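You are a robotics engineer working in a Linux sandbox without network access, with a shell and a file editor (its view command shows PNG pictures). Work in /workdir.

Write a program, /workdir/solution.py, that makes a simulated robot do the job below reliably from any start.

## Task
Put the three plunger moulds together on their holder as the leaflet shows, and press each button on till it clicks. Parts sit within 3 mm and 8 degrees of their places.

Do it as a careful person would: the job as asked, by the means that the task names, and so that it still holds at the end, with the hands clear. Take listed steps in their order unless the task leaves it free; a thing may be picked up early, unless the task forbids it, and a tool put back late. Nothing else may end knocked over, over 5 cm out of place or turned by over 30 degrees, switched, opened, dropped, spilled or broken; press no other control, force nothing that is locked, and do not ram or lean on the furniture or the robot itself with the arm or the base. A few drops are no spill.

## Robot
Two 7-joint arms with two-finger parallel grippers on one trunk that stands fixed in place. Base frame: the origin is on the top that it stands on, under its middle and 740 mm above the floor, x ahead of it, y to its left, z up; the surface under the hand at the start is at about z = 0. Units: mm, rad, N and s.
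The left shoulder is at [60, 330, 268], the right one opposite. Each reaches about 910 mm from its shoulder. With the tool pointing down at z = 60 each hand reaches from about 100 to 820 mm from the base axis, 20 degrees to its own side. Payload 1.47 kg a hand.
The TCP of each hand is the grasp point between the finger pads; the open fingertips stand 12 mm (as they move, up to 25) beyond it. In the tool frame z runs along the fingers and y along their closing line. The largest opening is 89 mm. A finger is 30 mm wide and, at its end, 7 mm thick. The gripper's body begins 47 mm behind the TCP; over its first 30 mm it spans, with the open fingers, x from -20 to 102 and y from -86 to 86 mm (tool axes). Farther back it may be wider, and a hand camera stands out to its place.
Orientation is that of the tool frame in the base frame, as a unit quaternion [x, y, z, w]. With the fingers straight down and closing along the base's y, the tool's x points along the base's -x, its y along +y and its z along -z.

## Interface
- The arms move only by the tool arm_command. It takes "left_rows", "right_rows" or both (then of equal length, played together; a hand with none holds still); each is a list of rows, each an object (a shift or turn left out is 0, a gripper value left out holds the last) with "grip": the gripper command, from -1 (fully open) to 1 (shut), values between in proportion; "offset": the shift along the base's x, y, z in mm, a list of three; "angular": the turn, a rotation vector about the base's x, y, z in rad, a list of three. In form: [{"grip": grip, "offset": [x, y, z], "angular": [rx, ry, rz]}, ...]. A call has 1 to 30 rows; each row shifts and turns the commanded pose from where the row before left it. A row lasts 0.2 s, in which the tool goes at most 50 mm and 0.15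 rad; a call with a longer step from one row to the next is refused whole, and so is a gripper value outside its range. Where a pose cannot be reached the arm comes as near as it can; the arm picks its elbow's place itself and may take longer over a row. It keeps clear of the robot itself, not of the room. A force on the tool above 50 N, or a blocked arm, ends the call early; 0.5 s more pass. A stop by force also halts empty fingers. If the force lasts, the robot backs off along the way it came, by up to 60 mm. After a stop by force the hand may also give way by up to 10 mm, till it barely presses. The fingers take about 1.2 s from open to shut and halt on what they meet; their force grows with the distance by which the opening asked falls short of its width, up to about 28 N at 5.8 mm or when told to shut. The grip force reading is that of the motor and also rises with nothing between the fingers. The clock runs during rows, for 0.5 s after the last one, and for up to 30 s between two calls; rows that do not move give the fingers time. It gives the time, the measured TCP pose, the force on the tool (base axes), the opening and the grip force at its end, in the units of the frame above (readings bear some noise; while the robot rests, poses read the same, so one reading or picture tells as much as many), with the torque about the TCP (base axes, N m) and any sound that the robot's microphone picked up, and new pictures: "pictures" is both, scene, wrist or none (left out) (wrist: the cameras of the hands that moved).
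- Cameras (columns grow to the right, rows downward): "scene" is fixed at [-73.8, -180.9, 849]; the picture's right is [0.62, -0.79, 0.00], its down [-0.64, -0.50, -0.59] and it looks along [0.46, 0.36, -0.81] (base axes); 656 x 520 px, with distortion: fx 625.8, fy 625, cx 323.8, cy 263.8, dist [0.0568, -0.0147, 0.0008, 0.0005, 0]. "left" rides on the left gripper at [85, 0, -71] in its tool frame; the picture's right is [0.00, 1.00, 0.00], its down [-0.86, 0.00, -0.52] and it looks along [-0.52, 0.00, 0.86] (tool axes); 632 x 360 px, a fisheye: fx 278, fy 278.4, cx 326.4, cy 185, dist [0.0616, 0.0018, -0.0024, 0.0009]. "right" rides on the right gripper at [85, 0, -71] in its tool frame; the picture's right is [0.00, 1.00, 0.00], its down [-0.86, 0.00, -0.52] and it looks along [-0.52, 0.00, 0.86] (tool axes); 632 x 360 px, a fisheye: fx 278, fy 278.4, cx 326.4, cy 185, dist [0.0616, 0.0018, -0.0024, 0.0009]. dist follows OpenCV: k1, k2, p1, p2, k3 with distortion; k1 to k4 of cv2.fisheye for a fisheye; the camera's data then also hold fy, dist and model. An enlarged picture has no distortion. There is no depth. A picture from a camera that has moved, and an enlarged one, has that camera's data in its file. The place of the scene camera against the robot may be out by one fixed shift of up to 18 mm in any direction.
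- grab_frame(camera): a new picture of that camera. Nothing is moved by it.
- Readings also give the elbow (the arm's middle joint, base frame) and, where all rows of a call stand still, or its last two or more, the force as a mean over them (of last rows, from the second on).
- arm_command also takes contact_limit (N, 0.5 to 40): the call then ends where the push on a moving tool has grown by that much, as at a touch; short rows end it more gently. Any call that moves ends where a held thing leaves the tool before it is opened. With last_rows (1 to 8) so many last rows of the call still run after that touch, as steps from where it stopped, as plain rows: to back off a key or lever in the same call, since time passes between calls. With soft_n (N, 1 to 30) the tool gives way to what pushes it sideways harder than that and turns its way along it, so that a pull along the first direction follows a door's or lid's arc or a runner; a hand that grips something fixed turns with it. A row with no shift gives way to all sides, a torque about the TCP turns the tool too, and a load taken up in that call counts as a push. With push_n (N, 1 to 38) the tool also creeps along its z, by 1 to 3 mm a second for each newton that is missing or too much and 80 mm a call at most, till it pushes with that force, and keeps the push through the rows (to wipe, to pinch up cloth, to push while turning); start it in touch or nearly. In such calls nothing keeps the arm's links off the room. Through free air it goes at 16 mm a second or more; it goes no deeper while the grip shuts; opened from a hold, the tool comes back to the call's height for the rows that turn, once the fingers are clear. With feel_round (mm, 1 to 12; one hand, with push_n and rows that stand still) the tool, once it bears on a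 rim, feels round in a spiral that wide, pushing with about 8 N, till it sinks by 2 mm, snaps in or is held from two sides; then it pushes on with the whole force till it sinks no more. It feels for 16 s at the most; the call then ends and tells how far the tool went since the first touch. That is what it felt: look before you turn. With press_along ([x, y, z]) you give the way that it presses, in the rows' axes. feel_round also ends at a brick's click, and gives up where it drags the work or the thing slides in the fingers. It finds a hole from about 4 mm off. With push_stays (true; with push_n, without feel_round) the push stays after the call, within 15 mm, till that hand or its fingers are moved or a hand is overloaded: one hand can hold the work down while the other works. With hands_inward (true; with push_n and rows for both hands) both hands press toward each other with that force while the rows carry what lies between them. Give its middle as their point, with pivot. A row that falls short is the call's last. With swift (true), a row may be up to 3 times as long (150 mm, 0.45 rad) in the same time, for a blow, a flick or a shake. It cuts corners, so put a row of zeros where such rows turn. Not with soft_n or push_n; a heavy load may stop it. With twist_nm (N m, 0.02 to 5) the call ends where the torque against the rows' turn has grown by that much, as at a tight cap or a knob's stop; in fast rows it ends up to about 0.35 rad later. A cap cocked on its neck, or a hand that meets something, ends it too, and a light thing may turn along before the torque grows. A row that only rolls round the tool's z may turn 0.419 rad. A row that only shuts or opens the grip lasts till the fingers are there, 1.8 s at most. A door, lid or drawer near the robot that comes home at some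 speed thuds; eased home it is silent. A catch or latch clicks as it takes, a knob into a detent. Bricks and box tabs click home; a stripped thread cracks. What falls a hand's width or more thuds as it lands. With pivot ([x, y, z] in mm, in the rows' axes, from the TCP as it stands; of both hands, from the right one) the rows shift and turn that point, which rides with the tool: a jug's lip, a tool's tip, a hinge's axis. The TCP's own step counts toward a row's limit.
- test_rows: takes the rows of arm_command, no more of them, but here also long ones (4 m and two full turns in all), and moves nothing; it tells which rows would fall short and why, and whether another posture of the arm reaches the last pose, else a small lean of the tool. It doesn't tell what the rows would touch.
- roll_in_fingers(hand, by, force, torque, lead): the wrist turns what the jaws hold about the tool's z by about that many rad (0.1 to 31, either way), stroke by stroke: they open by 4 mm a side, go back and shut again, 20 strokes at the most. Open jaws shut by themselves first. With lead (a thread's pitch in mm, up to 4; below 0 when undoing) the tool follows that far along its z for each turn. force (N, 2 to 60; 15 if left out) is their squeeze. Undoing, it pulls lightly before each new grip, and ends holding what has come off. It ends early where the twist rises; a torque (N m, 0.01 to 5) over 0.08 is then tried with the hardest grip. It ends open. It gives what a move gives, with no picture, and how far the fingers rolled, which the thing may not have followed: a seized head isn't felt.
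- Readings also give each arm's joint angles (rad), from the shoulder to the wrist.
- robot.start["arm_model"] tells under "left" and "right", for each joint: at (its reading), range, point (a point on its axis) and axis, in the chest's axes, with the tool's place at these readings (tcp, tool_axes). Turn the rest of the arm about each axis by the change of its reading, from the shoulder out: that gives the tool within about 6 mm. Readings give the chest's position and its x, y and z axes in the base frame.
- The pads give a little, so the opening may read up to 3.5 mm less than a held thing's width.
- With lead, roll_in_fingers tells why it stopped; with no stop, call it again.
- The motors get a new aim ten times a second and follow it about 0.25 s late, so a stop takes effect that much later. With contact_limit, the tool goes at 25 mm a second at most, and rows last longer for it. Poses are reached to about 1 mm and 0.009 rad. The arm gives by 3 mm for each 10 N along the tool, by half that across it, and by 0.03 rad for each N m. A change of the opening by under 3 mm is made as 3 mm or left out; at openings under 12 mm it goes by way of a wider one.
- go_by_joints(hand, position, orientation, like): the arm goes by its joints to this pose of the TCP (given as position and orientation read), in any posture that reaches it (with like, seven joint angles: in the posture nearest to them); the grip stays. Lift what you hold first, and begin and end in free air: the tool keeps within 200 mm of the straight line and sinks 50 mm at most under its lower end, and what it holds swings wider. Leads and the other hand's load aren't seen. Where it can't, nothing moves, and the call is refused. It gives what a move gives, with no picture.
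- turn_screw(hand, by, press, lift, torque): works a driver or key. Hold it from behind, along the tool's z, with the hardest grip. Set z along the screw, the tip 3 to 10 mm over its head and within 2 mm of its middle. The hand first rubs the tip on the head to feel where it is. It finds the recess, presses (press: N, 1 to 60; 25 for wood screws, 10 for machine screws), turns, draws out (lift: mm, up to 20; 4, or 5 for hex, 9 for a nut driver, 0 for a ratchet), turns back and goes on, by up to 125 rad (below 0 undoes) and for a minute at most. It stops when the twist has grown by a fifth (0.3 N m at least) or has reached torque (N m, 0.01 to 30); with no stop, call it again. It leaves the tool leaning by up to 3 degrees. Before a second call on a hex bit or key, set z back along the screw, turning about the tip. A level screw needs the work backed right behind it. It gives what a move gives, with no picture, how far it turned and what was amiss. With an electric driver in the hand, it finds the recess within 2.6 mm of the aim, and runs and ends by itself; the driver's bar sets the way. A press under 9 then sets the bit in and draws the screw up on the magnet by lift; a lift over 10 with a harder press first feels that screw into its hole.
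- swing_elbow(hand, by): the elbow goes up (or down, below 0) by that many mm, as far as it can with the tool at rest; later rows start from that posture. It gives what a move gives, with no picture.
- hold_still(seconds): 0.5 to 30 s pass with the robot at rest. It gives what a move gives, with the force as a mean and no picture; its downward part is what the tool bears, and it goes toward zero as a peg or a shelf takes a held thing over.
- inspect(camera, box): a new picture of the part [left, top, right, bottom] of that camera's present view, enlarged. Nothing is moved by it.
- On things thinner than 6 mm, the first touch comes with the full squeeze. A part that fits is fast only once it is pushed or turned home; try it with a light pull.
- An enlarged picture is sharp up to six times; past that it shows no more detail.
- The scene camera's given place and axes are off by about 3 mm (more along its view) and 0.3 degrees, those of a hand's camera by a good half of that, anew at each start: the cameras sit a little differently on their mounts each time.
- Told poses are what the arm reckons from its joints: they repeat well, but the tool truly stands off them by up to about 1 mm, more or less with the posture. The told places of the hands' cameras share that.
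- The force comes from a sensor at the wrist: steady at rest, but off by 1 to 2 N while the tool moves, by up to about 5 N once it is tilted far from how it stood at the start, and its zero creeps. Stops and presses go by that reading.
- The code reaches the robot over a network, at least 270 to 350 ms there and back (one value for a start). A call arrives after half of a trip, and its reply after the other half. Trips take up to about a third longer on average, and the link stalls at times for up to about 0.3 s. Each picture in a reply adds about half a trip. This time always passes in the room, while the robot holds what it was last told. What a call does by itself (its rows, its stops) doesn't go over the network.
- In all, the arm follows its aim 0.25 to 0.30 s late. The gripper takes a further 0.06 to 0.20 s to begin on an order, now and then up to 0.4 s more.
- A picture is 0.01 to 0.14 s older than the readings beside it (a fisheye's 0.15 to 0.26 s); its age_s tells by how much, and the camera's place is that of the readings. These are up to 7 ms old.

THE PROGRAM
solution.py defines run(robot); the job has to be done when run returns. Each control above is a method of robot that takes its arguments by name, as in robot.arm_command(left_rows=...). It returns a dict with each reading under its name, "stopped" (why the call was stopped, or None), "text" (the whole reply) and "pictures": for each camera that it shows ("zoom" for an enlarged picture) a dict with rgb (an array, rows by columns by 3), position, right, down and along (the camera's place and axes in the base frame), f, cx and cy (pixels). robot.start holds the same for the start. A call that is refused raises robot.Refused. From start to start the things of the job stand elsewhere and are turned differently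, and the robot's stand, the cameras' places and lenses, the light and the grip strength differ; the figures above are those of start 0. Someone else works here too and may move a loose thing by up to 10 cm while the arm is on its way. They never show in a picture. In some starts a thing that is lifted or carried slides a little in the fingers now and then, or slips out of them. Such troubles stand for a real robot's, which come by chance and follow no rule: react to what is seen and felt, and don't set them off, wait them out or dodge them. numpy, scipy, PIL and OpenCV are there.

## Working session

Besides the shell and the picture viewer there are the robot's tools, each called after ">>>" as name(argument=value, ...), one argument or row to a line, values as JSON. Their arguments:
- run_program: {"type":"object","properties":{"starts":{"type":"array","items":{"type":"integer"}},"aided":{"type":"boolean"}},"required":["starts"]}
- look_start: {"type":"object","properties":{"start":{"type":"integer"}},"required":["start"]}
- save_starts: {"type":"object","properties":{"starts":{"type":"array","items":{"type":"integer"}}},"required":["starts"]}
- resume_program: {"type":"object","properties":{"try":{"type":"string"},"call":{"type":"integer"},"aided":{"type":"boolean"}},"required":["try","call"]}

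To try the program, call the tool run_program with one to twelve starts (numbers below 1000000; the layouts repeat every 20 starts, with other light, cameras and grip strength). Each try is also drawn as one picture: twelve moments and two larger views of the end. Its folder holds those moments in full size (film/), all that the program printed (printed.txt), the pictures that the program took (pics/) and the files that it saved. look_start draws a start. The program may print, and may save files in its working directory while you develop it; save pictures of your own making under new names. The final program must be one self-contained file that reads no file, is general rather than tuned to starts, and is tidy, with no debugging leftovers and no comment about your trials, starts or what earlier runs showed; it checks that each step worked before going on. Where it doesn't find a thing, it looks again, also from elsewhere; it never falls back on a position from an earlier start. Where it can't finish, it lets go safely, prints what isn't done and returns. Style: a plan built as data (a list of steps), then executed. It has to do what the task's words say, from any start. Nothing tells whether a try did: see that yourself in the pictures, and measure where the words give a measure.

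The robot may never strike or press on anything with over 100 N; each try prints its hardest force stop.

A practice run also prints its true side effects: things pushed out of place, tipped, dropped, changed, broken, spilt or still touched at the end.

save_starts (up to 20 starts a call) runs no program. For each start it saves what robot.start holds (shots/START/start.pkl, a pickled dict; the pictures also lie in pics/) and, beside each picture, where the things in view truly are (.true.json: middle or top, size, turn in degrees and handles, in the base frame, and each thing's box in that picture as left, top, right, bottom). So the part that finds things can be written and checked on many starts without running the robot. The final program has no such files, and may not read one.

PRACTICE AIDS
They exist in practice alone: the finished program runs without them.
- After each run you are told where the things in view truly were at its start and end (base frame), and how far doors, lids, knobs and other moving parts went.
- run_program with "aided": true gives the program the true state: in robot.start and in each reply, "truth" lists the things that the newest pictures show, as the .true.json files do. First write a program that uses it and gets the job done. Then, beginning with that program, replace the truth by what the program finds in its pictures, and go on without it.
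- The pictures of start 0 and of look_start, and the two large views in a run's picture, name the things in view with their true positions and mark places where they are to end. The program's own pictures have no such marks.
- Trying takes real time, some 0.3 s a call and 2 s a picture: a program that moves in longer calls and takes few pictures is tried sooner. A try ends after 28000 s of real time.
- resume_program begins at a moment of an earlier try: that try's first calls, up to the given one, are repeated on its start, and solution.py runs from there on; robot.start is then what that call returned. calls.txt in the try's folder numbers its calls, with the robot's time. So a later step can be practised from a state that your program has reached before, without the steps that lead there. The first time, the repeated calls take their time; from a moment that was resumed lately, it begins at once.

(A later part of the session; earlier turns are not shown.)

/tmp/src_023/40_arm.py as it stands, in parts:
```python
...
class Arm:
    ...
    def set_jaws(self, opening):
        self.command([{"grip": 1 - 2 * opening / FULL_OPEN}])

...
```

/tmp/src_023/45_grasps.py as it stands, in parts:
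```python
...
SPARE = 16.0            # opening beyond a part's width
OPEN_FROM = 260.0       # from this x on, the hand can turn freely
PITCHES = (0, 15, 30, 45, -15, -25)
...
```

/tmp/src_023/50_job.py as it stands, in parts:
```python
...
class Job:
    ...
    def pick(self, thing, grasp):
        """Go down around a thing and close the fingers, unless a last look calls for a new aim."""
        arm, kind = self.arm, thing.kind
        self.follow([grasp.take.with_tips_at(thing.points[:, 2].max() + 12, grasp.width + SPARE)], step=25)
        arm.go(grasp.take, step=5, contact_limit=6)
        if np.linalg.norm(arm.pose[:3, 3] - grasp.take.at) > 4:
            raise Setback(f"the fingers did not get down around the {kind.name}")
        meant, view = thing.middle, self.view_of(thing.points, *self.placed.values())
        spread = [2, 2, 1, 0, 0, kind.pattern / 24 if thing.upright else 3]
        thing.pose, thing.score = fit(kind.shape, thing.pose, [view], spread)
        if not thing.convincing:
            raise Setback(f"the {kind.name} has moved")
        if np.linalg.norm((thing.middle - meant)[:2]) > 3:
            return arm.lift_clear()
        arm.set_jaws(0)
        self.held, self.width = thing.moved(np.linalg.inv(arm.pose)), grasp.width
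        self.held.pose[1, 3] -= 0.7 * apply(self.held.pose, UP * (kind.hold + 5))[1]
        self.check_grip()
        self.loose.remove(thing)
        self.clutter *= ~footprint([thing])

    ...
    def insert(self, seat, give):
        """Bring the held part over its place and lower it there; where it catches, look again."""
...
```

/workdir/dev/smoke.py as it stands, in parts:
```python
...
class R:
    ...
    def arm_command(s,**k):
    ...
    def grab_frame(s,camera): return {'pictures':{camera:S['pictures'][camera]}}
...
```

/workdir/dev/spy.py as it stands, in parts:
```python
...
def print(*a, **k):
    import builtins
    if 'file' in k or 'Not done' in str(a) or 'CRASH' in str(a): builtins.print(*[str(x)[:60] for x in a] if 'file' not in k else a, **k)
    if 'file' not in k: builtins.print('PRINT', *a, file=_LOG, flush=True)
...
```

```bash
cd /workdir; for d in runs/01[3-8]_* runs/02[0134]_*; do if [ -f $d/log.txt ] && grep -q "PRINT.*left the tool\|PRINT.*no proper hold\|PRINT.*lies badly" $d/log.txt; then echo "$d: $(grep 'PRINT.*\(left the tool\|no proper hold\|lies badly\)' $d/log.txt | cut -c7-60 | tr '\n' '|') => $(tail -1 $d/log.txt | cut -c1-40)"; fi; done; ls -d runs/01[3-8]_* runs/02[0134]_* | wc -l; cat dev/sab.py; sed -n 176,215p runs/024_start167/log.txt | cut -c1-200
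```

```text
runs/018_start85: To put a button on the round mould: the button lies ba| => PRINT Not done: put a button on the hexa
runs/023_start141: To set the hexagon stamp in its seat: stopped in row 9| => PRINT All three moulds are together.
runs/024_start165: To set the square stamp in its seat: stopped in row 8 | => PRINT All three moulds are together.
runs/024_start167: To put a spring on the square mould: stopped in row 9 | => PRINT Not done: put a spring on the hexa
runs/024_start168: To put the round cup over its stamp: stopped in row 8 | => PRINT All three moulds are together.
75

# ---- saboteur: lets a part go in mid-carry
import random as _random
_todo = {}
_Job0 = Job.__init__
def _job(s, robot):
    _Job0(s, robot); _ST['job'] = s
    _random.seed(int(robot.start['pictures']['scene']['rgb'].sum()))
    for k in SABOTAGE: _todo[k] = _random.randrange(3)
Job.__init__ = _job
def _sab(robot, k, who):
    job = _ST['job']
    if who.startswith('follow<carry<insert') and job.held:
        kind = job.held.kind.name.split()[-1]
        _todo[kind] = _todo.get(kind, -1) - 1
        if _todo[kind] == -1:
            key = job.arm.name + '_rows'; rows = k[key]; n = _random.randrange(2, max(3, len(rows) - 1))
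            rows = [dict(r) for r in rows[:n + 2]]; rows[n - 1]['grip'] = 1 - 2 * (job.width + 10) / FULL_OPEN
            robot.arm_command(**{key: rows}); r = robot.arm_command(**{key: [{'grip': 1}]})
            LOG('SABOTAGE', kind, 'row', n, 'of', len(k[key])); r['stopped'] = 'sabotage'; return r
    return robot.arm_command(**k)
_SAB.append(_sab)
SABOTAGE = ['stamp', 'cup', 'spring', 'button']
   fit037 check_place spring [342.6 113.9  44.4 -66.6   1.8] moved [-0.1 -1.4 -0.  23.4] s0.53 err [-1.6 -1.3 -0.6] yaw -12.6 mould spring
   fit037 check_place spring [342.6 114.2  44.   22.3   1.9] moved [-0.  -1.2 -0.4 22.3] s0.54 err [-1.5 -1.1 -1. ] yaw -13.7 mould spring
== spring [430. 324.  10.]
#157 test ok
   grasp left price 1.1 w 13.0 (yaw -270 pitch 0) (yaw -271 pitch -0)  cpu 31
#158 t263 follow<fetch<mount l [430.6 323.7 125.9] F [-0.1  0.4  0.1] w 29.1 0.2 E [105 596 391]   
   fit038 examine  spring [ 430.2  323.4    0.2 -150.3    0. ] s0.52 err [ 0.2 -0.6  0.2] mould spring
   fit039 examine {'toppled': True} spring [430.8 332.5   6.2  54.6  90. ] s0.26 err [-0.3 -1.4 -3.8] mould spring
== spring [430.2 323.4  10.2]
#161 test ok
   grasp left price 1.0 w 13.2 (yaw -270 pitch 0) (yaw -271 pitch -0)  cpu 36
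#162 t270 follow<fetch<mount l [430.5 323.2 126. ] F [-0.2  0.4  0. ] w 29.1 0.1 E [106 597 392]   
#163 t272 follow<pick<fetch l [430.5 322.9  58. ] F [-0.2  0.5 -0.1] w 29.1 0.0 E [119 602 374]   
#164 t274 pick<fetch<mount l [430.6 323.3  32.1] F [-0.3  0.4 -0.1] w 29.1 0.1 E [125 602 368]   
   fit040 pick spring [ 430.3  323.9    0.5 -146.1    0. ] moved [0.1 0.5 0.3 4.1] s0.55 err [ 0.3 -0.1  0.5] yaw 0.9 mould spring
#166 t276 set_jaws<pick<fetch l [430.6 323.3  32.3] F [-0.2  0.4 -0.1] w 14.1 27.9 E [125 602 368]   
#167 t279 follow<carry<insert l [397.3 216.4 123. ] F [-0.2  0.5  0. ] w 0.0 21.1 E [163 568 414] stopped in row 9 (left hand): the held thing left the tool; the commanded pose is now the measured one
PRINT To put a spring on the square mould: stopped in row 9 (left hand): the held thing left the tool; the commanded pose is now the measured one.
#168 t280 set_jaws<release<let_go l [397.3 216.2 122.9] F [-0.1  0.5  0. ] w 25.0 0.1 E [163 568 414]  {'heard': 'thud, thud, thud'} heard: thud, thud, thud
#169 t286 soar<look_around<survey l [411.7 359.1 230.3] F [ 0.   0.4 -0.2] w 89.0 0.1 E [  4 476 521]   
ODD {'name': 'mould spring', 'centre': [517.0, 659.0, -733.0], 'size': [14.0, 14.0, 20.0], 'yaw': -45.0, 'tilt': 90, 'foot_top_z': [-742.0, -724.0]}
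#171 t289 soar<look_around<survey l [330.2 178.9 229.7] F [-0.2  0.3  0. ] w 89.0 0.1 E [ 19 464 530]   
#173 t292 soar<look_around<survey l [410.8   9.9 230.8] F [-0.4  0.4  0.3] w 89.0 0.0 E [100 288 559]   
#175 t296 soar<look_around<survey l [ 331.3 -130.3  229.9] F [ 0.1  0.6 -0.1] w 89.0 0.0 E [ 91 216 541]   
#177 t302 soar<look_around<survey l [ 410.  -191.5  230.1] F [-0.2  0.5 -0.1] w 89.0 0.1 E [134 134 480]   
#179 t304 soar<look_around<survey l [330.7 -41.3 229.6] F [-0.1  0.3 -0.4] w 89.0 0.1 E [ 91 301 562]   
#181 t307 soar<look_around<survey l [409.9 129.3 230. ] F [-0.2  0.4 -0.1] w 89.0 0.1 E [ 87 393 557]   
#183 t309 soar<look_around<survey l [330.4 278.  230. ] F [-0.3  0.2  0. ] w 89.0 0.1 E [-19 525 479]   
#185 test ok
#186 t318 follow<stand_over<review l [343.1 115.4 120.2] F [-0.6  0.6 -0.2] w 60.2 0.1 E [ 76 366 562]   
   fit041 check_place spring [344.8 114.4  45.   82.3   0.6] moved [ 2.1 -1.   0.6 -7.7] s0.56 err [ 0.9 -0.6 -0. ] yaw -13.7 mould spring
   fit041 check_place spring [344.5 114.3  45.1 172.5   0.7] moved [ 1.9 -1.   0.7 -7.5] s0.57 err [ 0.7 -0.6  0.1] yaw -13.5 mould spring
   fit041 check_place spring [343.9 114.4  45.1 -97.8   1.6] moved [ 1.2 -1.   0.6 -7.8] s0.58 err [ 0.2 -0.7  0. ] yaw -13.8 mould spring
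   fit041 check_place spring [343.5 114.4  45.3  -7.4   2.7] moved [ 0.8 -1.   0.8 -7.4] s0.57 err [-0.1 -0.7  0.2] yaw -13.4 mould spring
#188 test ok
#189 t321 follow<stand_over<review l [343.6  38.1 121.1] F [-0.2  0.4  0. ] w 60.2 0.2 E [ 93 308 563]   
   fit042 check_place square cup [343.3  39.3  14.7  89.5   0.1] moved [ 0.7 -0.   0.3 -0.5] s0.78 err [ 0.3  0.3 -0.3] yaw 0.5 square mould cup
#191 test ok
#192 t324 follow<stand_over<review l [343.8 -37.1 120.4] F [-0.2  0.2  0. ] w 60.2 0.0 E [ 96 245 551]   
   fit043 check_place hexagon cup [342.5 -36.7  14.4  89.9   0.1] moved [-0.2 -0.  -0.  -0.1] s0.80 err [ 0.5 -0.7 -0.6] yaw -0.1 hexagon mould cup
```

```bash
cd /workdir; for d in 023_start141 024_start165 024_start168 018_start85; do echo "## $d"; grep -n -B3 -A2 "PRINT.*\(left the tool\|lies badly\)" runs/$d/log.txt | cut -c1-170; grep "^SURVEY" runs/$d/log.txt | cut -c1-400; grep "^ODD" runs/$d/log.txt | head -3; done; grep -n "thud" runs/022_*/log.txt | cut -c1-30,130-200 | head -40
```

```text
## 023_start141
83-   fit013 pick hexagon stamp [433.8 224.4  -1.3  23.7   0. ] moved [-0.2 -0.  -0.5  0.2] s0.61 err [-1.2 -1.6 -1.3] yaw -0.3 hexagon stamp
84-#83 t152 set_jaws<pick<fetch l [433.9 224.8  56.7] F [ 0.   0.1 -0.6] w 8.0 24.8 E [158 426 532]   
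85-#84 t154 follow<carry<insert l [356.7  90.1  95.7] F [-0.4  0.2 -0.2] w 0.0 20.0 E [131 366 555] stopped in row 9 (left hand): the held thing left the tool; the comman
86:PRINT To set the hexagon stamp in its seat: stopped in row 9 (left hand): the held thing left the tool; the commanded pose is now the measured one.
87-#85 t156 set_jaws<release<let_go l [356.8  90.2  95.6] F [-0.2  0.3 -0.4] w 20.0 0.1 E [133 365 554]   
88-#86 t158 lift_clear<release<let_go l [356.7  89.5 125.6] F [-0.2  0.2 -0.6] w 20.0 0.0 E [131 394 548]   
SURVEY [342.2 139.7   0.1  90.    0. ] square cup(157,132;0)0.50 hexagon cup(495,-55;0)0.57 round cup(74,55;0)0.55 square stamp(96,228;0)0.42 round stamp(433,225;0)0.49 round stamp(409,297;0)0.49 button(403,111;0)0.84 button(418,392;0)0.78 button(240,123;0)0.75 spring(436,18;0)0.72 spring(446,-122;0)0.70 spring(206,74;0)0.60
SURVEY [342.2 139.7   0.1  90.    0. ] square cup(158,131;0)0.49 hexagon cup(495,-55;0)0.57 round cup(74,55;0)0.56 button(239,124;0)0.71 button(403,112;0)0.80 button(418,392;0)0.80 spring(208,72;0)0.75 spring(436,16;0)0.70 spring(446,-122;0)0.58
## 024_start165
50-   fit007 pick square stamp [399.3 232.5  -1.4  24.1   0. ] moved [ 0.5  0.  -0.3 -0.1] s0.62 err [-0.7 -0.5 -1.4] yaw 0.1 square stamp
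51-#54 t106 set_jaws<pick<fetch l [397.6 232.2  56.1] F [ 0.4 -0.3 -0.3] w 8.2 27.9 E [165 569 408]   
52-#55 t108 follow<carry<insert l [375.3 157.3 146.7] F [ 0.2 -0.3 -0.6] w 0.0 22.9 E [191 538 435] stopped in row 8 (left hand): the held thing left the tool; the comman
53:PRINT To set the square stamp in its seat: stopped in row 8 (left hand): the held thing left the tool; the commanded pose is now the measured one.
54-#56 t109 set_jaws<release<let_go l [375.1 157.1 146.6] F [ 0.4  0.  -0.3] w 20.1 0.0 E [192 538 435]   
55-#57 t115 soar<look_around<survey l [409.9 360.3 229.6] F [ 0.2 -0.3 -0.1] w 88.7 0.0 E [  3 485 516]   
SURVEY [342.1  40.7  -0.8  89.9   0. ] hexagon cup(217,-93;0)0.45 square cup(146,80;0)0.54 round cup(249,107;0)0.54 square stamp(399,233;0)0.43 hexagon stamp(178,266;0)0.46 round stamp(420,129;0)0.53 button(393,-141;0)0.74 button(405,-15;0)0.78 button(269,-7;0)0.71 spring(424,-62;0)0.74 spring(474,146;0)0.74 spring(318,296;0)0.69
SURVEY [342.1  40.7  -0.8  89.9   0. ] square cup(147,79;0)0.53 hexagon cup(217,-94;0)0.52 round cup(250,107;0)0.52 hexagon stamp(178,266;0)0.44 square stamp(378,185;0)0.33 button(393,-141;0)0.76 button(406,-16;0)0.78 button(269,-8;0)0.72 spring(424,-62;0)0.71 spring(472,148;0)0.64 spring(318,296;0)0.57
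## 024_start168
93-   fit017 pick round cup [281.4 164.6  -0.4   0.    0. ] moved [ 0.1 -0.4  0.1  0. ] s0.82 err [-0.6 -0.4 -0.4] yaw -14.0 round mould cup
94-#89 t150 set_jaws<pick<fetch l [280.1 164.1  31.4] F [-0.1 -0.2  0.6] w 36.3 27.0 E [ 21 286 559]   
95-#90 t153 follow<carry<insert l [301.  249.5 122.3] F [ 0.3 -0.2  0.3] w 0.0 21.7 E [-89 282 521] stopped in row 8 (left hand): the held thing left the tool; the comman
96:PRINT To put the round cup over its stamp: stopped in row 8 (left hand): the held thing left the tool; the commanded pose is now the measured one.
97-#91 t155 set_jaws<release<let_go l [301.1 249.8 122.2] F [ 0.1 -0.1  0.1] w 49.9 0.1 E [-89 282 521]   
98-#92 t158 soar<look_around<survey l [409.6 660.6 230.1] F [-0.1 -0.3  0.5] w 88.9 0.1 E [106 373 559]   
SURVEY [342.7 339.5  -0.6  90.    0. ] square cup(117,195;0)0.62 round cup(280,164;0)0.63 hexagon cup(199,468;0)0.56 square stamp(144,572;0)0.48 round stamp(457,415;0)0.44 round stamp(455,303;0)0.46 button(154,103;0)0.78 button(227,226;0)0.85 button(472,193;0)0.80 spring(294,486;0)0.85 spring(200,382;0)0.80 spring(340,538;0)0.82
SURVEY [342.7 339.5  -0.6  90.    0. ] square cup(117,195;0)0.57 round cup(258,192;0)0.59 hexagon cup(199,468;0)0.58 button(227,226;0)0.78 button(154,103;0)0.74 button(472,192;0)0.77 spring(294,486;0)0.85 spring(340,538;0)0.84 spring(202,382;0)0.78
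## 018_start85
244-   fit051 sight_held button [347.2 116.4  68.8   8.    0.1] moved [  4.6   1.2 -10.   -0. ] s0.21 err [  7.2   0.4 -65.2] yaw 5.0 mould button
245-   fit051 sight_held button [342.1 116.1  55.    8.    9.2] moved [ -0.5   1.  -23.7   0. ] s0.05 err [  3.3   0.3 -79.1] yaw 5.0 mould button
246-   fit051 sight_held button [373.9 118.6  80.    8.   15. ] moved [31.3  3.4  1.3  0. ] s0.53 err [ 35.9   2.9 -54.3] yaw 5.0 mould button
247:PRINT To put a button on the round mould: the button lies badly in the fingers.
248-#207 test ok
249-#208 t351 follow<carry<set_aside l [404.4 270.8  39.1] F [-0.6 -0.9  0.1] w 6.1 26.1 E [114 321 561]   
SURVEY [343.1  38.8  -1.3  89.9   0. ] hexagon cup(217,-95;0)0.45 square cup(145,78;0)0.53 round cup(249,105;0)0.54 square stamp(400,232;0)0.41 hexagon stamp(178,266;0)0.41 round stamp(421,127;0)0.46 button(394,-143;0)0.73 button(407,-17;0)0.78 button(271,-9;0)0.69 spring(318,294;0)0.84 spring(424,-62;0)0.82 spring(474,146;0)0.81
SURVEY [343.1  38.8  -1.3  89.9   0. ] button(393,-143;0)0.70 button(270,-9;0)0.61
SURVEY [343.1  38.8  -1.3  89.9   0. ] 
SURVEY [343.1  38.8  -1.3  89.9   0. ] round cup(341,-366;0)0.30
SURVEY [343.1  38.8  -1.3  89.9   0. ] 
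SURVEY [343.1  38.8  -1.3  89.9   0. ] 
SURVEY [343.1  38.8  -1.3  89.9   0. ] 
SURVEY [343.1  38.8  -1.3  89.9   0. ] 
SURVEY [343.1  38.8  -1.3  89.9   0. ] 
SURVEY [343.1  38.8  -1.3  89.9   0. ] 
ODD {'name': 'mould button', 'centre': [303.0, 252.0, -732.0], 'size': [24.0, 24.0, 16.0], 'yaw': 23.0, 'tilt': 180, 'foot_top_z': [-740.0, -724.0]}
```

```bash
cd /workdir; sed -n 225,252p runs/018_start85/log.txt | cut -c1-190; sed -n 86,130p runs/023_start141/log.txt | grep -v "soar<\|test ok" | cut -c1-190
```

```text
   fit048 check_place spring [342.1 -37.6  45.   73.5   2.1] moved [ -0.8  -0.4   1.3 -16.4] s0.51 err [-0.1 -0.9  0. ] yaw 11.5 mould spring
   fit048 check_place spring [342.1 -37.3  45.1 163.9   2.4] moved [ -0.8  -0.1   1.3 -16. ] s0.53 err [-0.1 -0.6  0. ] yaw 11.9 mould spring
   fit048 check_place spring [341.8 -38.2  44.9 -89.8   1.3] moved [-1.1 -1.1  1.2  0.3] s0.50 err [-0.3 -1.5 -0.1] yaw -1.8 mould spring
   fit048 check_place spring [341.9 -37.7  45.   -2.8   2.2] moved [-1.  -0.5  1.3 -2.7] s0.50 err [-0.2 -1.  -0. ] yaw -4.8 mould spring
== button [407.5 -17.5   5.7]
#195 test ok
   grasp left price 0.8 w 23.7 (yaw -180 pitch 0) (yaw -172 pitch -0)  cpu 25
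#196 t333 follow<fetch<mount l [407.5 -16.8 124.3] F [-0.6 -1.  -0.2] w 39.2 0.0 E [167 283 541]   
   fit049 examine  button [408.2 -17.9   0.8   0.    0. ] s1.00 err [ 1.2 -0.9  0.7] mould button
== button [408.2 -17.9   8.7]
#198 test ok
   grasp left price 0.5 w 23.7 (yaw -180 pitch 0) (yaw -172 pitch -0)  cpu 25
#199 t336 follow<fetch<mount l [407.3 -16.8 124.3] F [-0.6 -0.8 -0.1] w 39.2 0.1 E [167 283 541]   
#200 t337 follow<pick<fetch l [407.5 -17.1  53.1] F [-0.5 -1.1 -0.1] w 39.2 0.1 E [210 273 519]   
#201 t339 follow<pick<fetch l [408.1 -17.4  29.9] F [-0.6 -0.5 -0.2] w 39.2 0.0 E [223 267 508]   
   fit050 pick button [407.5 -17.9  -0.3   0.    0. ] moved [-0.6  0.  -1.1  0. ] s1.16 err [ 0.5 -0.9 -0.4] yaw 0.0 mould button
#203 t341 set_jaws<pick<fetch l [408.  -17.4  30.1] F [-0.5 -0.7 -0.1] w 24.0 27.9 E [223 267 508]   
#204 t345 follow<carry<insert l [343.  115.6 118. ] F [-0.8 -0.8 -0.4] w 6.1 26.6 E [ 26 300 561]   
#205 t346 carry<insert<mount l [343.  115.5 109.2] F [-0.3 -0.9 -0.4] w 6.1 26.7 E [ 33 299 562]   
   fit051 sight_held button [347.2 116.4  68.8   8.    0.1] moved [  4.6   1.2 -10.   -0. ] s0.21 err [  7.2   0.4 -65.2] yaw 5.0 mould button
   fit051 sight_held button [342.1 116.1  55.    8.    9.2] moved [ -0.5   1.  -23.7   0. ] s0.05 err [  3.3   0.3 -79.1] yaw 5.0 mould button
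   fit051 sight_held button [373.9 118.6  80.    8.   15. ] moved [31.3  3.4  1.3  0. ] s0.53 err [ 35.9   2.9 -54.3] yaw 5.0 mould button
PRINT To put a button on the round mould: the button lies badly in the fingers.
#207 test ok
#208 t351 follow<carry<set_aside l [404.4 270.8  39.1] F [-0.6 -0.9  0.1] w 6.1 26.1 E [114 321 561]   
#209 t352 carry<set_aside<let_go l [404.6 270.8  31.5] F [-0.8 -0.8  0.1] w 6.1 26.5 E [122 322 558]   
#210 t354 set_jaws<release<let_go l [404.3 270.8  31.2] F [-0.9 -0.9  0.1] w 17.9 0.0 E [122 322 558]   
#211 t356 rise<release<let_go l [404.  270.6 124.2] F [-0.8 -0.8 -0.3] w 17.9 0.1 E [ 34 305 564]   
PRINT To set the hexagon stamp in its seat: stopped in row 9 (left hand): the held thing left the tool; the commanded pose is now the measured one.
#85 t156 set_jaws<release<let_go l [356.8  90.2  95.6] F [-0.2  0.3 -0.4] w 20.0 0.1 E [133 365 554]   
#86 t158 lift_clear<release<let_go l [356.7  89.5 125.6] F [-0.2  0.2 -0.6] w 20.0 0.0 E [131 394 548]   
#104 t193 follow<stand_over<review l [341.7 215.9 120.3] F [-0.7  0.2 -0.5] w 60.0 0.0 E [ 29 421 548]   
   fit014 check_place round stamp [342.5 214.6   9.9  90.    0.5] moved [ 0.3 -1.  -0.2  0. ] s0.77 err [-0.2 -1.2 -0.1] yaw -7.0 round stamp
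#107 t196 follow<stand_over<review l [341.3 139.7 120.9] F [-0.3  0.4 -0.3] w 60.0 0.0 E [ 64 383 561]   
   fit015 check_place square stamp [342.6 140.    9.6  89.9   0.6] moved [ 0.4  0.3 -0.5 -0.1] s0.72 err [-0.1 -0.9 -0.4] yaw -0.1 square stamp
SURVEY [342.2 139.7   0.1  90.    0. ] square cup(158,131;0)0.49 hexagon cup(495,-55;0)0.57 round cup(74,55;0)0.56 button(239,124;0)0.71 button(403,112;0)0.80 button(418,392;0)0.80 spring(20
== hexagon stamp [392. 154.  32.]
   grasp left price 0.3 w 8.0 (yaw -165 pitch 0) (yaw -195 pitch -0)  cpu 22
#110 t200 follow<fetch<mount l [391.1 154.7 124.9] F [-0.4  0.3 -0.2] w 24.0 0.2 E [ 83 357 563]   
   fit016 examine  hexagon stamp [392.3 153.7  -0.4  32.7   0. ] s0.58 err [-0.7 -1.3 -0.4] hexagon stamp
== hexagon stamp [392.3 153.7  31.6]
   grasp left price 0.2 w 8.0 (yaw -162 pitch 0) (yaw -165 pitch -0)  cpu 23
#113 t204 follow<fetch<mount l [392.  153.9 125.1] F [-0.4  0.5 -0.3] w 24.0 0.0 E [ 83 356 564]   
#114 t205 follow<pick<fetch l [392.  153.6 100.8] F [-0.2  0.4 -0.4] w 24.0 0.1 E [ 92 338 564]   
#115 t208 pick<fetch<mount l [391.7 154.5  55.7] F [ 0.   0.4 -0.6] w 24.0 0.0 E [110 295 558]   
   fit017 pick hexagon stamp [391.7 153.3  -1.   32.2   0. ] moved [-0.5 -0.4 -0.6 -0.5] s0.52 err [-1.3 -1.7 -1. ] yaw -0.8 hexagon stamp
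#117 t210 set_jaws<pick<fetch l [391.8 154.1  55.9] F [-0.2  0.5 -0.3] w 8.0 23.7 E [110 295 558]   
#118 t213 follow<carry<insert l [342.1  64.4  87.9] F [-0.5  0.4 -0.5] w 8.0 23.4 E [ 96 303 562]   
#119 t214 carry<insert<mount l [341.6  63.8  79.7] F [-0.3  0.4 -0.4] w 8.0 24.1 E [ 97 295 560]   
   fit018 sight_held hexagon stamp [342.2  63.3  23.6  30.4   0.5] moved [ 0.8 -0.3  0.8  0.8] s0.53 err [-0.5 -0.7 -0.4] yaw 0.4 hexagon stamp
   fit019 sight_goal holder [341.7 139.5  -1.4  89.8   0. ] moved [-0.5 -0.2 -1.5 -0.2] s0.58 
#122 t217 insert<mount<run l [339.5  64.4  77.7] F [-0.4  0.3 -0.4] w 8.0 23.6 E [ 97 295 560]   
#123 t219 insert<mount<run l [340.1  63.8  66.6] F [ 1.  -0.4  0.1] w 8.0 24.2 E [ 98 286 560]   
#124 t220 set_jaws<release<mount l [339.4  64.6  66.2] F [-0.2  0.6  0. ] w 20.0 0.1 E [100 286 560]   
#125 t222 lift_clear<release<mount l [339.9  64.3 125.4] F [-0.3  0.2 -0.1] w 20.0 0.1 E [ 89 337 564]   
   fit020 check_place hexagon stamp [341.4  63.6   9.7  90.    0.7] moved [-0.9 -0.1 -0.4 -0. ] s0.71 err [-0.2 -0.3 -0.3] yaw -0.0 hexagon stamp
== round cup [74.1 56.  15.1]
   grasp left price 2.5 w 37.4 (yaw -120 pitch 0) (yaw -127 pitch -0)  cpu 24
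#128 t228 follow<fetch<mount l [ 72.7  56.9 121.9] F [-0.5  0.4 -0.3] w 54.1 0.0 E [105 437 541]   
   fit021 examine  round cup [74.6 55.1 -1.3  0.   0. ] s0.91 err [-0.4 -0.9 -1.3] round mould cup
```

```bash
cd /workdir/dev; cat show.py; python show.py 018_start85 -r 50 51; ls ../runs/018_start85 | head -30; ls ../runs/018_start85/film
```

```text
from lib import *
ims=[];raw='-r' in sys.argv
for a in sys.argv[1:]:
    if a=='-r': continue
    if 'start' in a: R=rundir(a);continue
    d=loadfit(f'{R}/fit{int(a):03d}.pkl');im=(255*(d['cam']['rgb']/255.)**.75).astype(np.uint8)
    if not raw: im=draw(d['view'],[(d['shape'],d['pose'])],im,r=1)
    cv2.putText(im,a+' '+d['who'].split('<')[0],(5,25),0,.9,(255,255,0),2);ims.append(im)
mont(ims,'/workdir/pics/a.png',min(4,len(ims)),.7)
calls.txt
film
film.png
fit001.pkl
fit002.pkl
fit003.pkl
fit004.pkl
fit005.pkl
fit006.pkl
fit007.pkl
fit008.pkl
fit009.pkl
fit010.pkl
fit011.pkl
fit012.pkl
fit013.pkl
fit014.pkl
fit015.pkl
fit016.pkl
fit017.pkl
fit018.pkl
fit019.pkl
fit020.pkl
fit021.pkl
fit022.pkl
fit023.pkl
fit024.pkl
fit025.pkl
fit026.pkl
fit027.pkl
00_0s.png
01_36s.png
02_64s.png
03_99s.png
04_146s.png
05_190s.png
06_265s.png
07_329s.png
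08_458s.png
09_631s.png
10_702s.png
11_807s.png
```

View /workdir/pics/a.png

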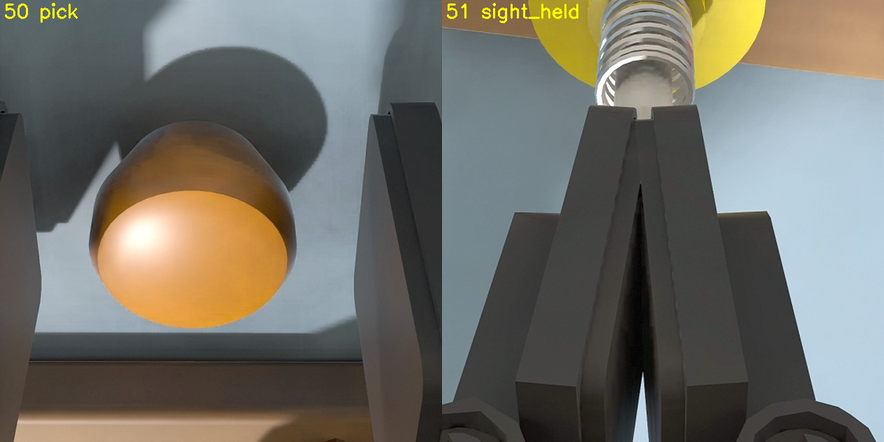

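```bash
cd /workdir; python - <<'E'
import glob,re,collections,numpy as np
D=collections.defaultdict(list)
for f in glob.glob('runs/02[0-4]_*/log.txt'):
    for l in open(f):
        if l.startswith('== '): k=l[3:].split('[')[0].strip()
        m=re.search(r'grasp \w+ price \S+ w (\S+).*',l)
        if m: w=float(m[1]); k2=k+(' ASIDE' if 'ASIDE' in l else '')
        if 'set_jaws<pick' in l:
            a=l.split(' w ')[1].split(); D[k2].append((float(a[0])-w,float(a[1]),w))
for k,v in sorted(D.items()):
    v=np.array(v); print(k,len(v),'read-model',np.percentile(v[:,0],[0,5,50,95,100]).round(1),'F',np.percentile(v[:,1],[0,50,100]),'w',np.unique(v[:,2].round()))
E
python - <<'E'
import sys; sys.path.insert(0,'/tmp'); from sub import sub
import os; os.chdir('/workdir')
sub('src/50_job.py','''        arm.set_jaws(0)
        self.held''','''        arm.set_jaws(grasp.width - SQUEEZE)
        self.held''')
sub('src/45_grasps.py','''OPEN_FROM =''','''SQUEEZE = 3.5           # opening short of a part's width: a firm grip, yet no harder than needed
OPEN_FROM =''')
E
./build.sh
```

```text
button 122 read-model [-0.1  0.   0.4  0.6  0.7] F [19.2 27.7 28.6] w [24.]
button ASIDE 2 read-model [0.4 0.4 0.4 0.4 0.4] F [28.   28.15 28.3 ] w [24.]
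hexagon cup 45 read-model [-0.3 -0.3 -0.2 -0.1  0. ] F [19.7 27.4 28.8] w [37.]
hexagon cup ASIDE 2 read-model [-0.4 -0.4 -0.4 -0.3 -0.3] F [21.8 24.4 27. ] w [43.]
hexagon stamp 51 read-model [-0.1 -0.1  0.   0.2  0.2] F [19.9 27.8 28.6] w [8.]
hexagon stamp ASIDE 1 read-model [0.1 0.1 0.1 0.1 0.1] F [28.3 28.3 28.3] w [8.]
round cup 46 read-model [-1.1 -1.  -0.6 -0.1  0. ] F [19.5  27.45 28.5 ] w [37.]
round cup ASIDE 2 read-model [-0.7 -0.7 -0.7 -0.7 -0.7] F [27.5  27.75 28.  ] w [37.]
round stamp 48 read-model [-0.1 -0.1  0.   0.2  0.2] F [19.7 27.8 28.3] w [8.]
round stamp ASIDE 2 read-model [-0.1 -0.1 -0.1 -0.1 -0.1] F [27.9  28.05 28.2 ] w [8.]
spring 133 read-model [0.2 0.4 1.  1.4 1.5] F [19.7 27.8 28.6] w [13.]
spring ASIDE 3 read-model [1.4 1.4 1.4 1.4 1.4] F [27.6 27.6 28.2] w [13.]
square cup 44 read-model [-0.3 -0.3 -0.2 -0.1  0. ] F [20.2  27.25 28.8 ] w [37.]
square stamp 49 read-model [-0.1 -0.1  0.   0.2  0.2] F [19.9 27.6 28.3] w [8.]
square stamp ASIDE 1 read-model [0. 0. 0. 0. 0.] F [28. 28. 28.] w [8.]
1366 solution.py
```

>>> run_program(
  starts=[162,163],
  aided=true,
)

```text
start 162: the program ran to its end; ended at 511 s after 265 calls; force stops 0; side effects: none; picture: runs/025_start162/film.png
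truly, at the start (base frame, mm): round stamp middle [410.0, 32.0, 32.0], turned 78.0 degrees; round mould cup middle [261.0, -102.0, 15.0], turned 163.0 degrees; mould spring middle [182.0, 116.0, 10.0], turned 5.0 degrees; square stamp middle [439.0, 98.0, 32.0], turned 84.0 degrees; square mould cup middle [234.0, 87.0, 15.0], turned 110.0 degrees; mould spring middle [334.0, 223.0, 10.0], turned -122.0 degrees; hexagon stamp middle [281.0, 240.0, 32.0], turned -158.0 degrees; hexagon mould cup middle [220.0, -40.0, 15.0], turned -83.0 degrees; mould spring middle [340.0, 262.0, 10.0], turned -71.0 degrees; mould button middle [393.0, 181.0, 8.0], turned 59.0 degrees; mould button middle [470.0, -47.0, 8.0], turned 70.0 degrees; mould button middle [484.0, -242.0, 8.0], turned 124.0 degrees; leaflet middle [624.0, 31.0, 133.0], turned -90.0 degrees; press die middle [343.0, -290.0, 4.0], turned -90.0 degrees; press barrel middle [433.0, -340.0, 44.0], turned -90.0 degrees; press die middle [258.0, -290.0, 4.0], turned -90.0 degrees
truly, at the end (base frame, mm): round stamp middle [410.0, 37.0, 32.0], turned 78.0 degrees; round mould cup middle [261.0, -102.0, 15.0], turned 163.0 degrees; mould spring middle [182.0, 116.0, 10.0], turned 5.0 degrees; square stamp middle [439.0, 98.0, 32.0], turned 84.0 degrees; square mould cup middle [234.0, 87.0, 15.0], turned 110.0 degrees; mould spring middle [334.0, 223.0, 10.0], turned -122.0 degrees; hexagon stamp middle [281.0, 240.0, 32.0], turned -158.0 degrees; hexagon mould cup middle [220.0, -40.0, 15.0], turned -83.0 degrees; mould spring middle [340.0, 262.0, 10.0], turned -71.0 degrees; mould button middle [393.0, 181.0, 8.0], turned 59.0 degrees; mould button middle [470.0, -47.0, 8.0], turned 70.0 degrees; mould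 button middle [484.0, -242.0, 8.0], turned 124.0 degrees; leaflet middle [622.0, -490.0, 133.0], turned -90.0 degrees; press piston middle [338.0, -605.0, 35.0], turned -90.0 degrees; press barrel middle [433.0, -340.0, 44.0], turned -90.0 degrees; press die middle [343.0, -365.0, 4.0], turned -90.0 degrees
Not done: set the round stamp in its seat; set the square st

start 163: the program ran to its end; ended at 418 s after 262 calls; force stops 0; side effects: none; picture: runs/025_start163/film.png
truly, at the start (base frame, mm): round stamp middle [443.0, -54.0, 32.0], turned -28.0 degrees; round mould cup middle [225.0, -18.0, 15.0], turned 93.0 degrees; mould spring middle [343.0, -123.0, 10.0], turned -143.0 degrees; square stamp middle [469.0, 125.0, 32.0], turned 81.0 degrees; square mould cup middle [133.0, 21.0, 15.0], turned -133.0 degrees; mould spring middle [280.0, -11.0, 10.0], turned -126.0 degrees; hexagon stamp middle [271.0, 169.0, 32.0], turned 99.0 degrees; hexagon mould cup middle [443.0, -204.0, 15.0], turned -171.0 degrees; mould spring middle [205.0, 97.0, 10.0], turned -178.0 degrees; mould button middle [238.0, -136.0, 8.0], turned 152.0 degrees; mould button middle [352.0, -181.0, 8.0], turned -121.0 degrees; mould button middle [410.0, 215.0, 8.0], turned -89.0 degrees; leaflet middle [621.0, 18.0, 133.0], turned -91.0 degrees; press barrel middle [433.0, -340.0, 44.0], turned -90.0 degrees; press die middle [343.0, -290.0, 4.0], turned -90.0 degrees; press die middle [258.0, -290.0, 4.0], turned -90.0 degrees
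truly, at the end (base frame, mm): round mould cup middle [344.0, 115.0, 30.0], turned 116.0 degrees; mould spring middle [342.0, 39.0, 55.0], turned -147.0 degrees; square stamp middle [342.0, 40.0, 42.0], turned 90.0 degrees; square mould cup middle [343.0, 39.0, 30.0], turned 89.0 degrees; mould spring middle [344.0, 115.0, 55.0], turned -67.0 degrees; hexagon stamp middle [343.0, -36.0, 42.0], turned 90.0 degrees; hexagon mould cup middle [343.0, -37.0, 30.0], turned -150.0 degrees; mould spring middle [342.0, -37.0, 55.0], turned 172.0 degrees; mould button middle [343.0, -36.0, 74.0], turned 144.0 degrees; mould button middle [342.0, 40.0, 74.0], turned -122.0 degrees; mould button middle [343.0, 115.0, 74.0], turned -80.0 degrees; leaflet middle [622.0, -490.0, 133.0], turned -90.0 degrees; press piston middle [338.0, -605.0, 35.0], turned -90.0 degrees; press barrel middle [433.0, -340.0, 44.0], turned -90.0 degrees; press die middle [343.0, -365.0, 4.0], turned -90.0 degrees; press ring middle [253.0, -365.0, 11.0], turned -60.0 degrees
```

```bash
cd /workdir; grep -h -A1 "set_jaws<pick" runs/025_start162/log.txt | cut -c1-150 | head -8; grep -h "set_jaws<pick\|follow<carry<insert" runs/025_start163/log.txt | cut -c1-130; grep -h "set_jaws<pick" runs/024_start16[0-5]/log.txt | awk '{print $(NF-5), $(NF-4),$(NF-3),$(NF-6)}' | head -0; for d in runs/024*; do grep -h "set_jaws<pick" $d/log.txt | sed 's/.* w \([0-9.]*\) \([0-9.]*\) .*/\2/' | tr '\n' ' '; echo; done
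```

```text
#36 t80 set_jaws<pick<fetch l [409.8  31.4  55.6] F [ 0.3 -0.2  1. ] w 8.1 6.2 E [274 393 464]   
PRINT To set the round stamp in its seat: the fingers have no proper hold of the round stamp.
--
#68 t141 set_jaws<pick<fetch l [410.1  32.6  56.8] F [0.5 0.4 0.1] w 8.1 4.2 E [228 339 514]   
PRINT To set the round stamp in its seat: the fingers have no proper hold of the round stamp.
--
#99 t203 set_jaws<pick<fetch l [410.4  32.9  56.7] F [ 0.2 -0.1  0.7] w 8.1 4.2 E [222 332 518]   
PRINT To set the round stamp in its seat: the fingers have no proper hold of the round stamp.
#37 t78 set_jaws<pick<fetch l [443.2 -54.3  56.5] F [ 0.1 -0.1  0.3] w 8.0 22.0 E [332 344 389]   
#38 t81 follow<carry<insert l [342.8 116.1  86.5] F [0.1 0.3 0.2] w 8.0 21.6 E [228 510 433]   
#55 t102 set_jaws<pick<fetch l [469.5 125.4  56.7] F [0.3 0.  0.4] w 8.0 21.8 E [273 485 406]   
#56 t105 follow<carry<insert l [344.2  39.8  87.1] F [ 0.  -0.1  0.1] w 8.0 22.1 E [275 444 439]   
#73 t127 set_jaws<pick<fetch l [271.9 168.1  56.5] F [ 0.  -0.2  0.3] w 8.0 22.6 E [172 560 418]   
#74 t131 follow<carry<insert l [343.4 -36.7  86.4] F [0.2 0.1 0.4] w 8.0 21.5 E [291 364 452]   
#91 t154 set_jaws<pick<fetch l [225.6 -17.4  30.9] F [ 0.2 -0.1  0.5] w 36.9 16.3 E [313 368 418]   
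#92 t158 follow<carry<insert l [344.2 115.6 121. ] F [ 0.1 -0.2  0.3] w 36.9 15.9 E [231 522 418]   
#109 t185 set_jaws<pick<fetch l [133.6  21.6  31.2] F [0.5 0.  0.5] w 37.2 16.5 E [ 99 302 561]   
#110 t192 follow<carry<insert l [342.9  40.5 120.6] F [ 0.2 -0.1  0.3] w 37.2 17.0 E [257 446 458]   
#127 t216 set_jaws<pick<fetch l [ 442.6 -202.5   30. ] F [ 0.3 -0.3  0.4] w 37.2 16.6 E [321 202 331]   
#128 t219 follow<carry<insert l [343.  -35.1 119.9] F [ 0.1 -0.1  0.3] w 37.2 16.6 E [297 380 439]   
#146 t248 set_jaws<pick<fetch l [279.6  -9.6  29.8] F [ 0.3 -0.1  0.4] w 14.4 16.7 E [323 395 391]   
#147 t252 follow<carry<insert l [344.1 116.5 118.3] F [0.1 0.  0.3] w 14.4 17.3 E [225 518 427]   
#165 t279 set_jaws<pick<fetch l [ 342.8 -124.3   30.8] F [ 0.  -0.3  0.3] w 14.4 17.0 E [324 280 397]   
#166 t282 follow<carry<insert l [342.7  40.6 119.9] F [ 0.2  0.1 -0.1] w 14.4 17.0 E [268 451 442]   
#184 t309 set_jaws<pick<fetch l [203.6  96.5  30.9] F [ 0.1 -0.1  0.6] w 14.4 16.7 E [228 459 475]   
#185 t313 follow<carry<insert l [343.1 -36.5 119.4] F [0.2 0.1 0.3] w 14.1 15.5 E [275 368 469]   
#202 t336 set_jaws<pick<fetch l [409.5 213.6  28.6] F [ 0.2 -0.2  0.4] w 23.9 18.3 E [196 537 431]   
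#203 t340 follow<carry<insert l [342.4 115.2 117.1] F [0.2 0.  0.2] w 23.9 18.6 E [193 494 477]   
#224 t365 set_jaws<pick<fetch l [ 352.1 -183.    28.7] F [ 0.3 -0.2  0.5] w 23.9 17.8 E [303 218 398]   
#225 t369 follow<carry<insert l [341.9  39.2 117.6] F [ 0.2 -0.1  0.2] w 23.9 14.7 E [230 425 491]   
#247 t395 set_jaws<pick<fetch l [ 237.8 -138.8   29.3] F [0.1 0.  0.5] w 23.9 18.0 E [279 240 448]   
#248 t398 follow<carry<insert l [342.9 -37.8 117.4] F [0.1 0.  0.4] w 23.9 17.6 E [259 358 487]   
27.8 27.7 27.4 27.7 26.8 27.5 27.9 28.4 27.8 27.8 27.9 27.6 
28.0 28.3 27.9 27.6 28.2 27.7 27.8 27.9 28.2 27.3 28.1 27.7 
28.2 27.6 28.0 27.2 28.4 27.9 27.5 27.8 27.6 27.6 27.9 27.4 
28.0 28.0 28.1 27.7 27.7 27.8 28.1 27.9 27.8 27.4 27.6 28.1 
28.1 27.9 27.8 28.1 27.8 28.1 28.3 27.7 28.3 27.7 27.7 28.0 28.1 
28.3 27.5 27.8 27.9 28.2 27.4 27.9 27.9 28.0 
26.6 27.2 27.1 27.0 26.7 26.0 27.0 26.3 27.0 26.8 26.8 27.0 27.0 
27.7 27.4 27.6 28.4 28.5 27.8 28.1 27.8 27.3 27.7 27.4 27.9 
28.0 28.1 27.6 28.1 27.4 27.4 27.9 28.1 27.8 27.1 28.0 27.5 
24.0 24.1 23.9 24.5 23.9 24.2 24.2 23.8 23.7 24.0 23.4 24.3 
23.9 23.6 23.8 23.4 24.2 23.9 23.6 24.3 23.4 23.6 24.1 24.3 
27.8 27.6 28.0 28.5 27.3 27.3 27.8 27.9 27.5 28.6 28.3 27.8 
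```

```bash
cd /workdir; grep -v "soar<\|test \|fit0\|SURVEY" runs/025_start162/log.txt | cut -c1-150 | sed -n 1,24p; grep -h "set_jaws<pick" runs/025_start162/log.txt | cut -c1-130;  for d in runs/02[0-3]*; do grep -h "set_jaws<pick" $d/log.txt | sed 's/.* w \([0-9.]*\) \([0-9.]*\) .*/\2/' | head -1| tr '\n' ' '; done
```

```text
== round stamp [409.6  31.8  32.6]
   grasp left price 0.2 w 8.0 (yaw -270 pitch 0) (yaw -262 pitch -0)  cpu 8
#29 t67 follow<fetch<mount l [409.6  32.2 124. ] F [0.1 0.4 0.3] w 24.1 0.2 E [249 404 486]   
== round stamp [409.6  31.4  31.7]
   grasp left price 0.2 w 8.0 (yaw -270 pitch 0) (yaw -262 pitch -0)  cpu 10
#32 t70 follow<fetch<mount l [409.7  31.3 123.9] F [0.2 0.1 0.6] w 24.1 0.1 E [248 405 485]   
#33 t71 follow<pick<fetch l [408.9  30.8  99.5] F [0.3 0.1 0.3] w 24.1 0.1 E [259 401 477]   
#34 t74 pick<fetch<mount l [409.8  31.3  55.5] F [ 0.1 -0.3  0.8] w 24.1 0.1 E [275 393 463]   
#36 t80 set_jaws<pick<fetch l [409.8  31.4  55.6] F [ 0.3 -0.2  1. ] w 8.1 6.2 E [274 393 464]   
PRINT To set the round stamp in its seat: the fingers have no proper hold of the round stamp.
#37 t81 set_jaws<release<let_go l [409.8  31.4  55.6] F [ 0.2 -0.2  0.8] w 20.4 0.0 E [274 393 464]   
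#38 t83 lift_clear<release<let_go l [409.3  31.4 124.2] F [0.1 0.1 0.8] w 20.4 0.0 E [249 405 485]   
== round stamp [281.3 239.5  32.8]
   grasp left price 2.0 w 8.0 (yaw -315 pitch 15) (yaw -292 pitch 15)  cpu 16
#57 t122 follow<fetch<mount l [282.5 241.6 127.9] F [-0.3 -0.1  0.7] w 23.5 0.1 E [ 22 576 432]   
== round stamp [409.6  30.9  32.3]
   grasp left price 0.3 w 8.0 (yaw -300 pitch 0) (yaw -292 pitch -0)  cpu 19
#61 t128 follow<fetch<mount l [410.1  30.2 125.3] F [-0.1 -0.1  0.3] w 23.5 0.0 E [186 345 537]   
== round stamp [409.7  31.9  31.6]
   grasp left price 0.2 w 8.0 (yaw -300 pitch 0) (yaw -292 pitch -0)  cpu 20
#64 t131 follow<fetch<mount l [410.3  32.4 125. ] F [0.1 0.5 0.3] w 23.5 0.0 E [186 346 536]   
#65 t132 follow<pick<fetch l [409.7  32.4 101. ] F [ 0.4  0.1 -0.1] w 23.5 0.1 E [200 344 529]   
#66 t135 pick<fetch<mount l [410.1  32.6  56.8] F [0.4 0.6 0.2] w 23.5 0.1 E [228 339 512]   
#68 t141 set_jaws<pick<fetch l [410.1  32.6  56.8] F [0.5 0.4 0.1] w 8.1 4.2 E [228 339 514]   
#36 t80 set_jaws<pick<fetch l [409.8  31.4  55.6] F [ 0.3 -0.2  1. ] w 8.1 6.2 E [274 393 464]   
#68 t141 set_jaws<pick<fetch l [410.1  32.6  56.8] F [0.5 0.4 0.1] w 8.1 4.2 E [228 339 514]   
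#99 t203 set_jaws<pick<fetch l [410.4  32.9  56.7] F [ 0.2 -0.1  0.7] w 8.1 4.2 E [222 332 518]   
#126 t255 set_jaws<pick<fetch l [412.3  33.3  57.4] F [0.1 0.4 0.2] w 8.1 4.1 E [127 218 535]   
#157 t311 set_jaws<pick<fetch l [412.4  34.5  57.6] F [ 0.5 -0.1  0.3] w 8.1 5.7 E [118 210 534]   
#184 t360 set_jaws<pick<fetch l [411.4  36.1  57.3] F [0.8 0.3 0.4] w 8.1 6.6 E [128 222 537]   
#211 t409 set_jaws<pick<fetch l [411.2  36.8  57.3] F [0.4 0.4 0.4] w 8.1 6.8 E [ 87 176 520]   
#244 t471 set_jaws<pick<fetch l [409.5  34.7  55.8] F [0.  0.2 0.6] w 8.1 7.3 E [126 218 536]   
27.8 27.7 27.9 24.9 28.0 24.1 19.7 28.0 25.8 28.3 23.8 27.8 27.2 28.0 27.9 27.5 28.1 28.1 27.8 27.8 21.8 27.3 28.0 23.8 27.3 27.9 27.9 24.0 27.9 28.0 23.2 20.2 28.1 26.9 
```

```bash
cd /workdir; sed -n 160,170p runs/024_start167/calls.txt | cut -c1-900; sed -n 200,206p runs/018_start85/calls.txt | cut -c1-300
```

```text
160 264.9 s inspect
161 268.8 s test_rows
162 270.3 s arm_command
163 271.7 s arm_command
164 273.8 s arm_command
165 274.1 s inspect
166 276.1 s arm_command
167 278.7 s arm_command
168 280.3 s arm_command
169 286.4 s arm_command
170 286.8 s grab_frame
200 337.1 s arm_command
201 339.0 s arm_command
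202 339.4 s inspect
203 341.3 s arm_command
204 344.6 s arm_command
205 346.2 s arm_command
206 346.5 s inspect
```

```bash
cd /workdir; cat > dev/slip.py <<'E'
import numpy as np
ASK = 0.0
def run(robot):
    def say(r): print(round(r['time_s'],1), r['left_position'], r['left_grip_width'], r['left_gripper_force'], r['stopped'], r.get('heard'))
    say(robot.arm_command(left_rows=[{'grip': 1 - 2 * ASK / 88.8}]))
    rows = [{'offset': [0, 0, 90.7 / 4]}] * 4 + [{'offset': [-87.5 / 12, -283.5 / 12, 0]}] * 12
    say(robot.arm_command(left_rows=rows))
    say(robot.hold_still(seconds=4))
    r = robot.grab_frame(camera='scene')
    print([t['centre'] for t in r['truth'] if 'spring' in t['name']])
E
cp dev/slip.py solution.py
```

```text
(no output)
```

>>> resume_program(
  try="024_start167",
  call=165,
  aided=true,
)

```text
start 167: the program ran to its end; ended at 284 s after 4 calls; force stops 0; side effects: none; picture: runs/026_start167/film.png
truly, at the start (base frame, mm): round stamp middle [328.0, 253.0, 32.0], turned -12.0 degrees; round mould cup middle [262.0, 138.0, 15.0], turned -135.0 degrees; mould spring middle [270.0, 194.0, 10.0], turned 164.0 degrees; square stamp middle [417.0, 94.0, 32.0], turned -7.0 degrees; square mould cup middle [244.0, -142.0, 15.0], turned -76.0 degrees; mould spring middle [199.0, 245.0, 10.0], turned -49.0 degrees; hexagon stamp middle [246.0, 18.0, 32.0], turned -100.0 degrees; hexagon mould cup middle [435.0, -9.0, 15.0], turned -150.0 degrees; mould spring middle [430.0, 324.0, 10.0], turned 33.0 degrees; mould button middle [397.0, -276.0, 8.0], turned -43.0 degrees; mould button middle [177.0, 151.0, 8.0], turned 26.0 degrees; mould button middle [93.0, -149.0, 8.0], turned 12.0 degrees; leaflet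 middle [618.0, -44.0, 133.0], turned -90.0 degrees; press barrel middle [433.0, -340.0, 44.0], turned -90.0 degrees; press die middle [343.0, -290.0, 4.0], turned -90.0 degrees; press die middle [258.0, -290.0, 4.0], turned -90.0 degrees
truly, at the end (base frame, mm): round stamp middle [343.0, 115.0, 42.0], turned -5.0 degrees; round mould cup middle [343.0, 115.0, 30.0], turned -127.0 degrees; mould spring middle [344.0, 115.0, 55.0], turned -174.0 degrees; square stamp middle [343.0, 40.0, 42.0], turned -1.0 degrees; square mould cup middle [343.0, 39.0, 30.0], turned -91.0 degrees; mould spring middle [199.0, 245.0, 10.0], turned -49.0 degrees; hexagon stamp middle [343.0, -37.0, 42.0], turned -90.0 degrees; hexagon mould cup middle [342.0, -36.0, 30.0], turned -150.0 degrees; mould spring middle [409.0, 252.0, 7.0], turned -18.0 degrees; mould button middle [397.0, -276.0, 8.0], turned -43.0 degrees; mould button middle [177.0, 151.0, 8.0], turned 26.0 degrees; mould button middle [93.0, -149.0, 8.0], turned 12.0 degrees; leaflet middle [622.0, -490.0, 133.0], turned -90.0 degrees; leaflet middle [618.0, -44.0, 133.0], turned -90.0 degrees; press piston middle [338.0, -605.0, 35.0], turned -90.0 degrees; press barrel middle [433.0, -340.0, 44.0], turned -90.0 degrees
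275.9 [430.8, 323.1, 32.4] 14.1 27.8 None None
278.3 [397.6, 217.0, 122.9] 0.0 21.4 stopped in row 9 (left hand): the held thing left the tool; the commanded pose is now the measured one None
283.2 [397.7, 216.8, 122.8] 0.0 21.5 None None
[[344.0, 115.0, 55.0], [199.0, 245.0, 10.0], [409.0, 252.0, 7.0]]
```

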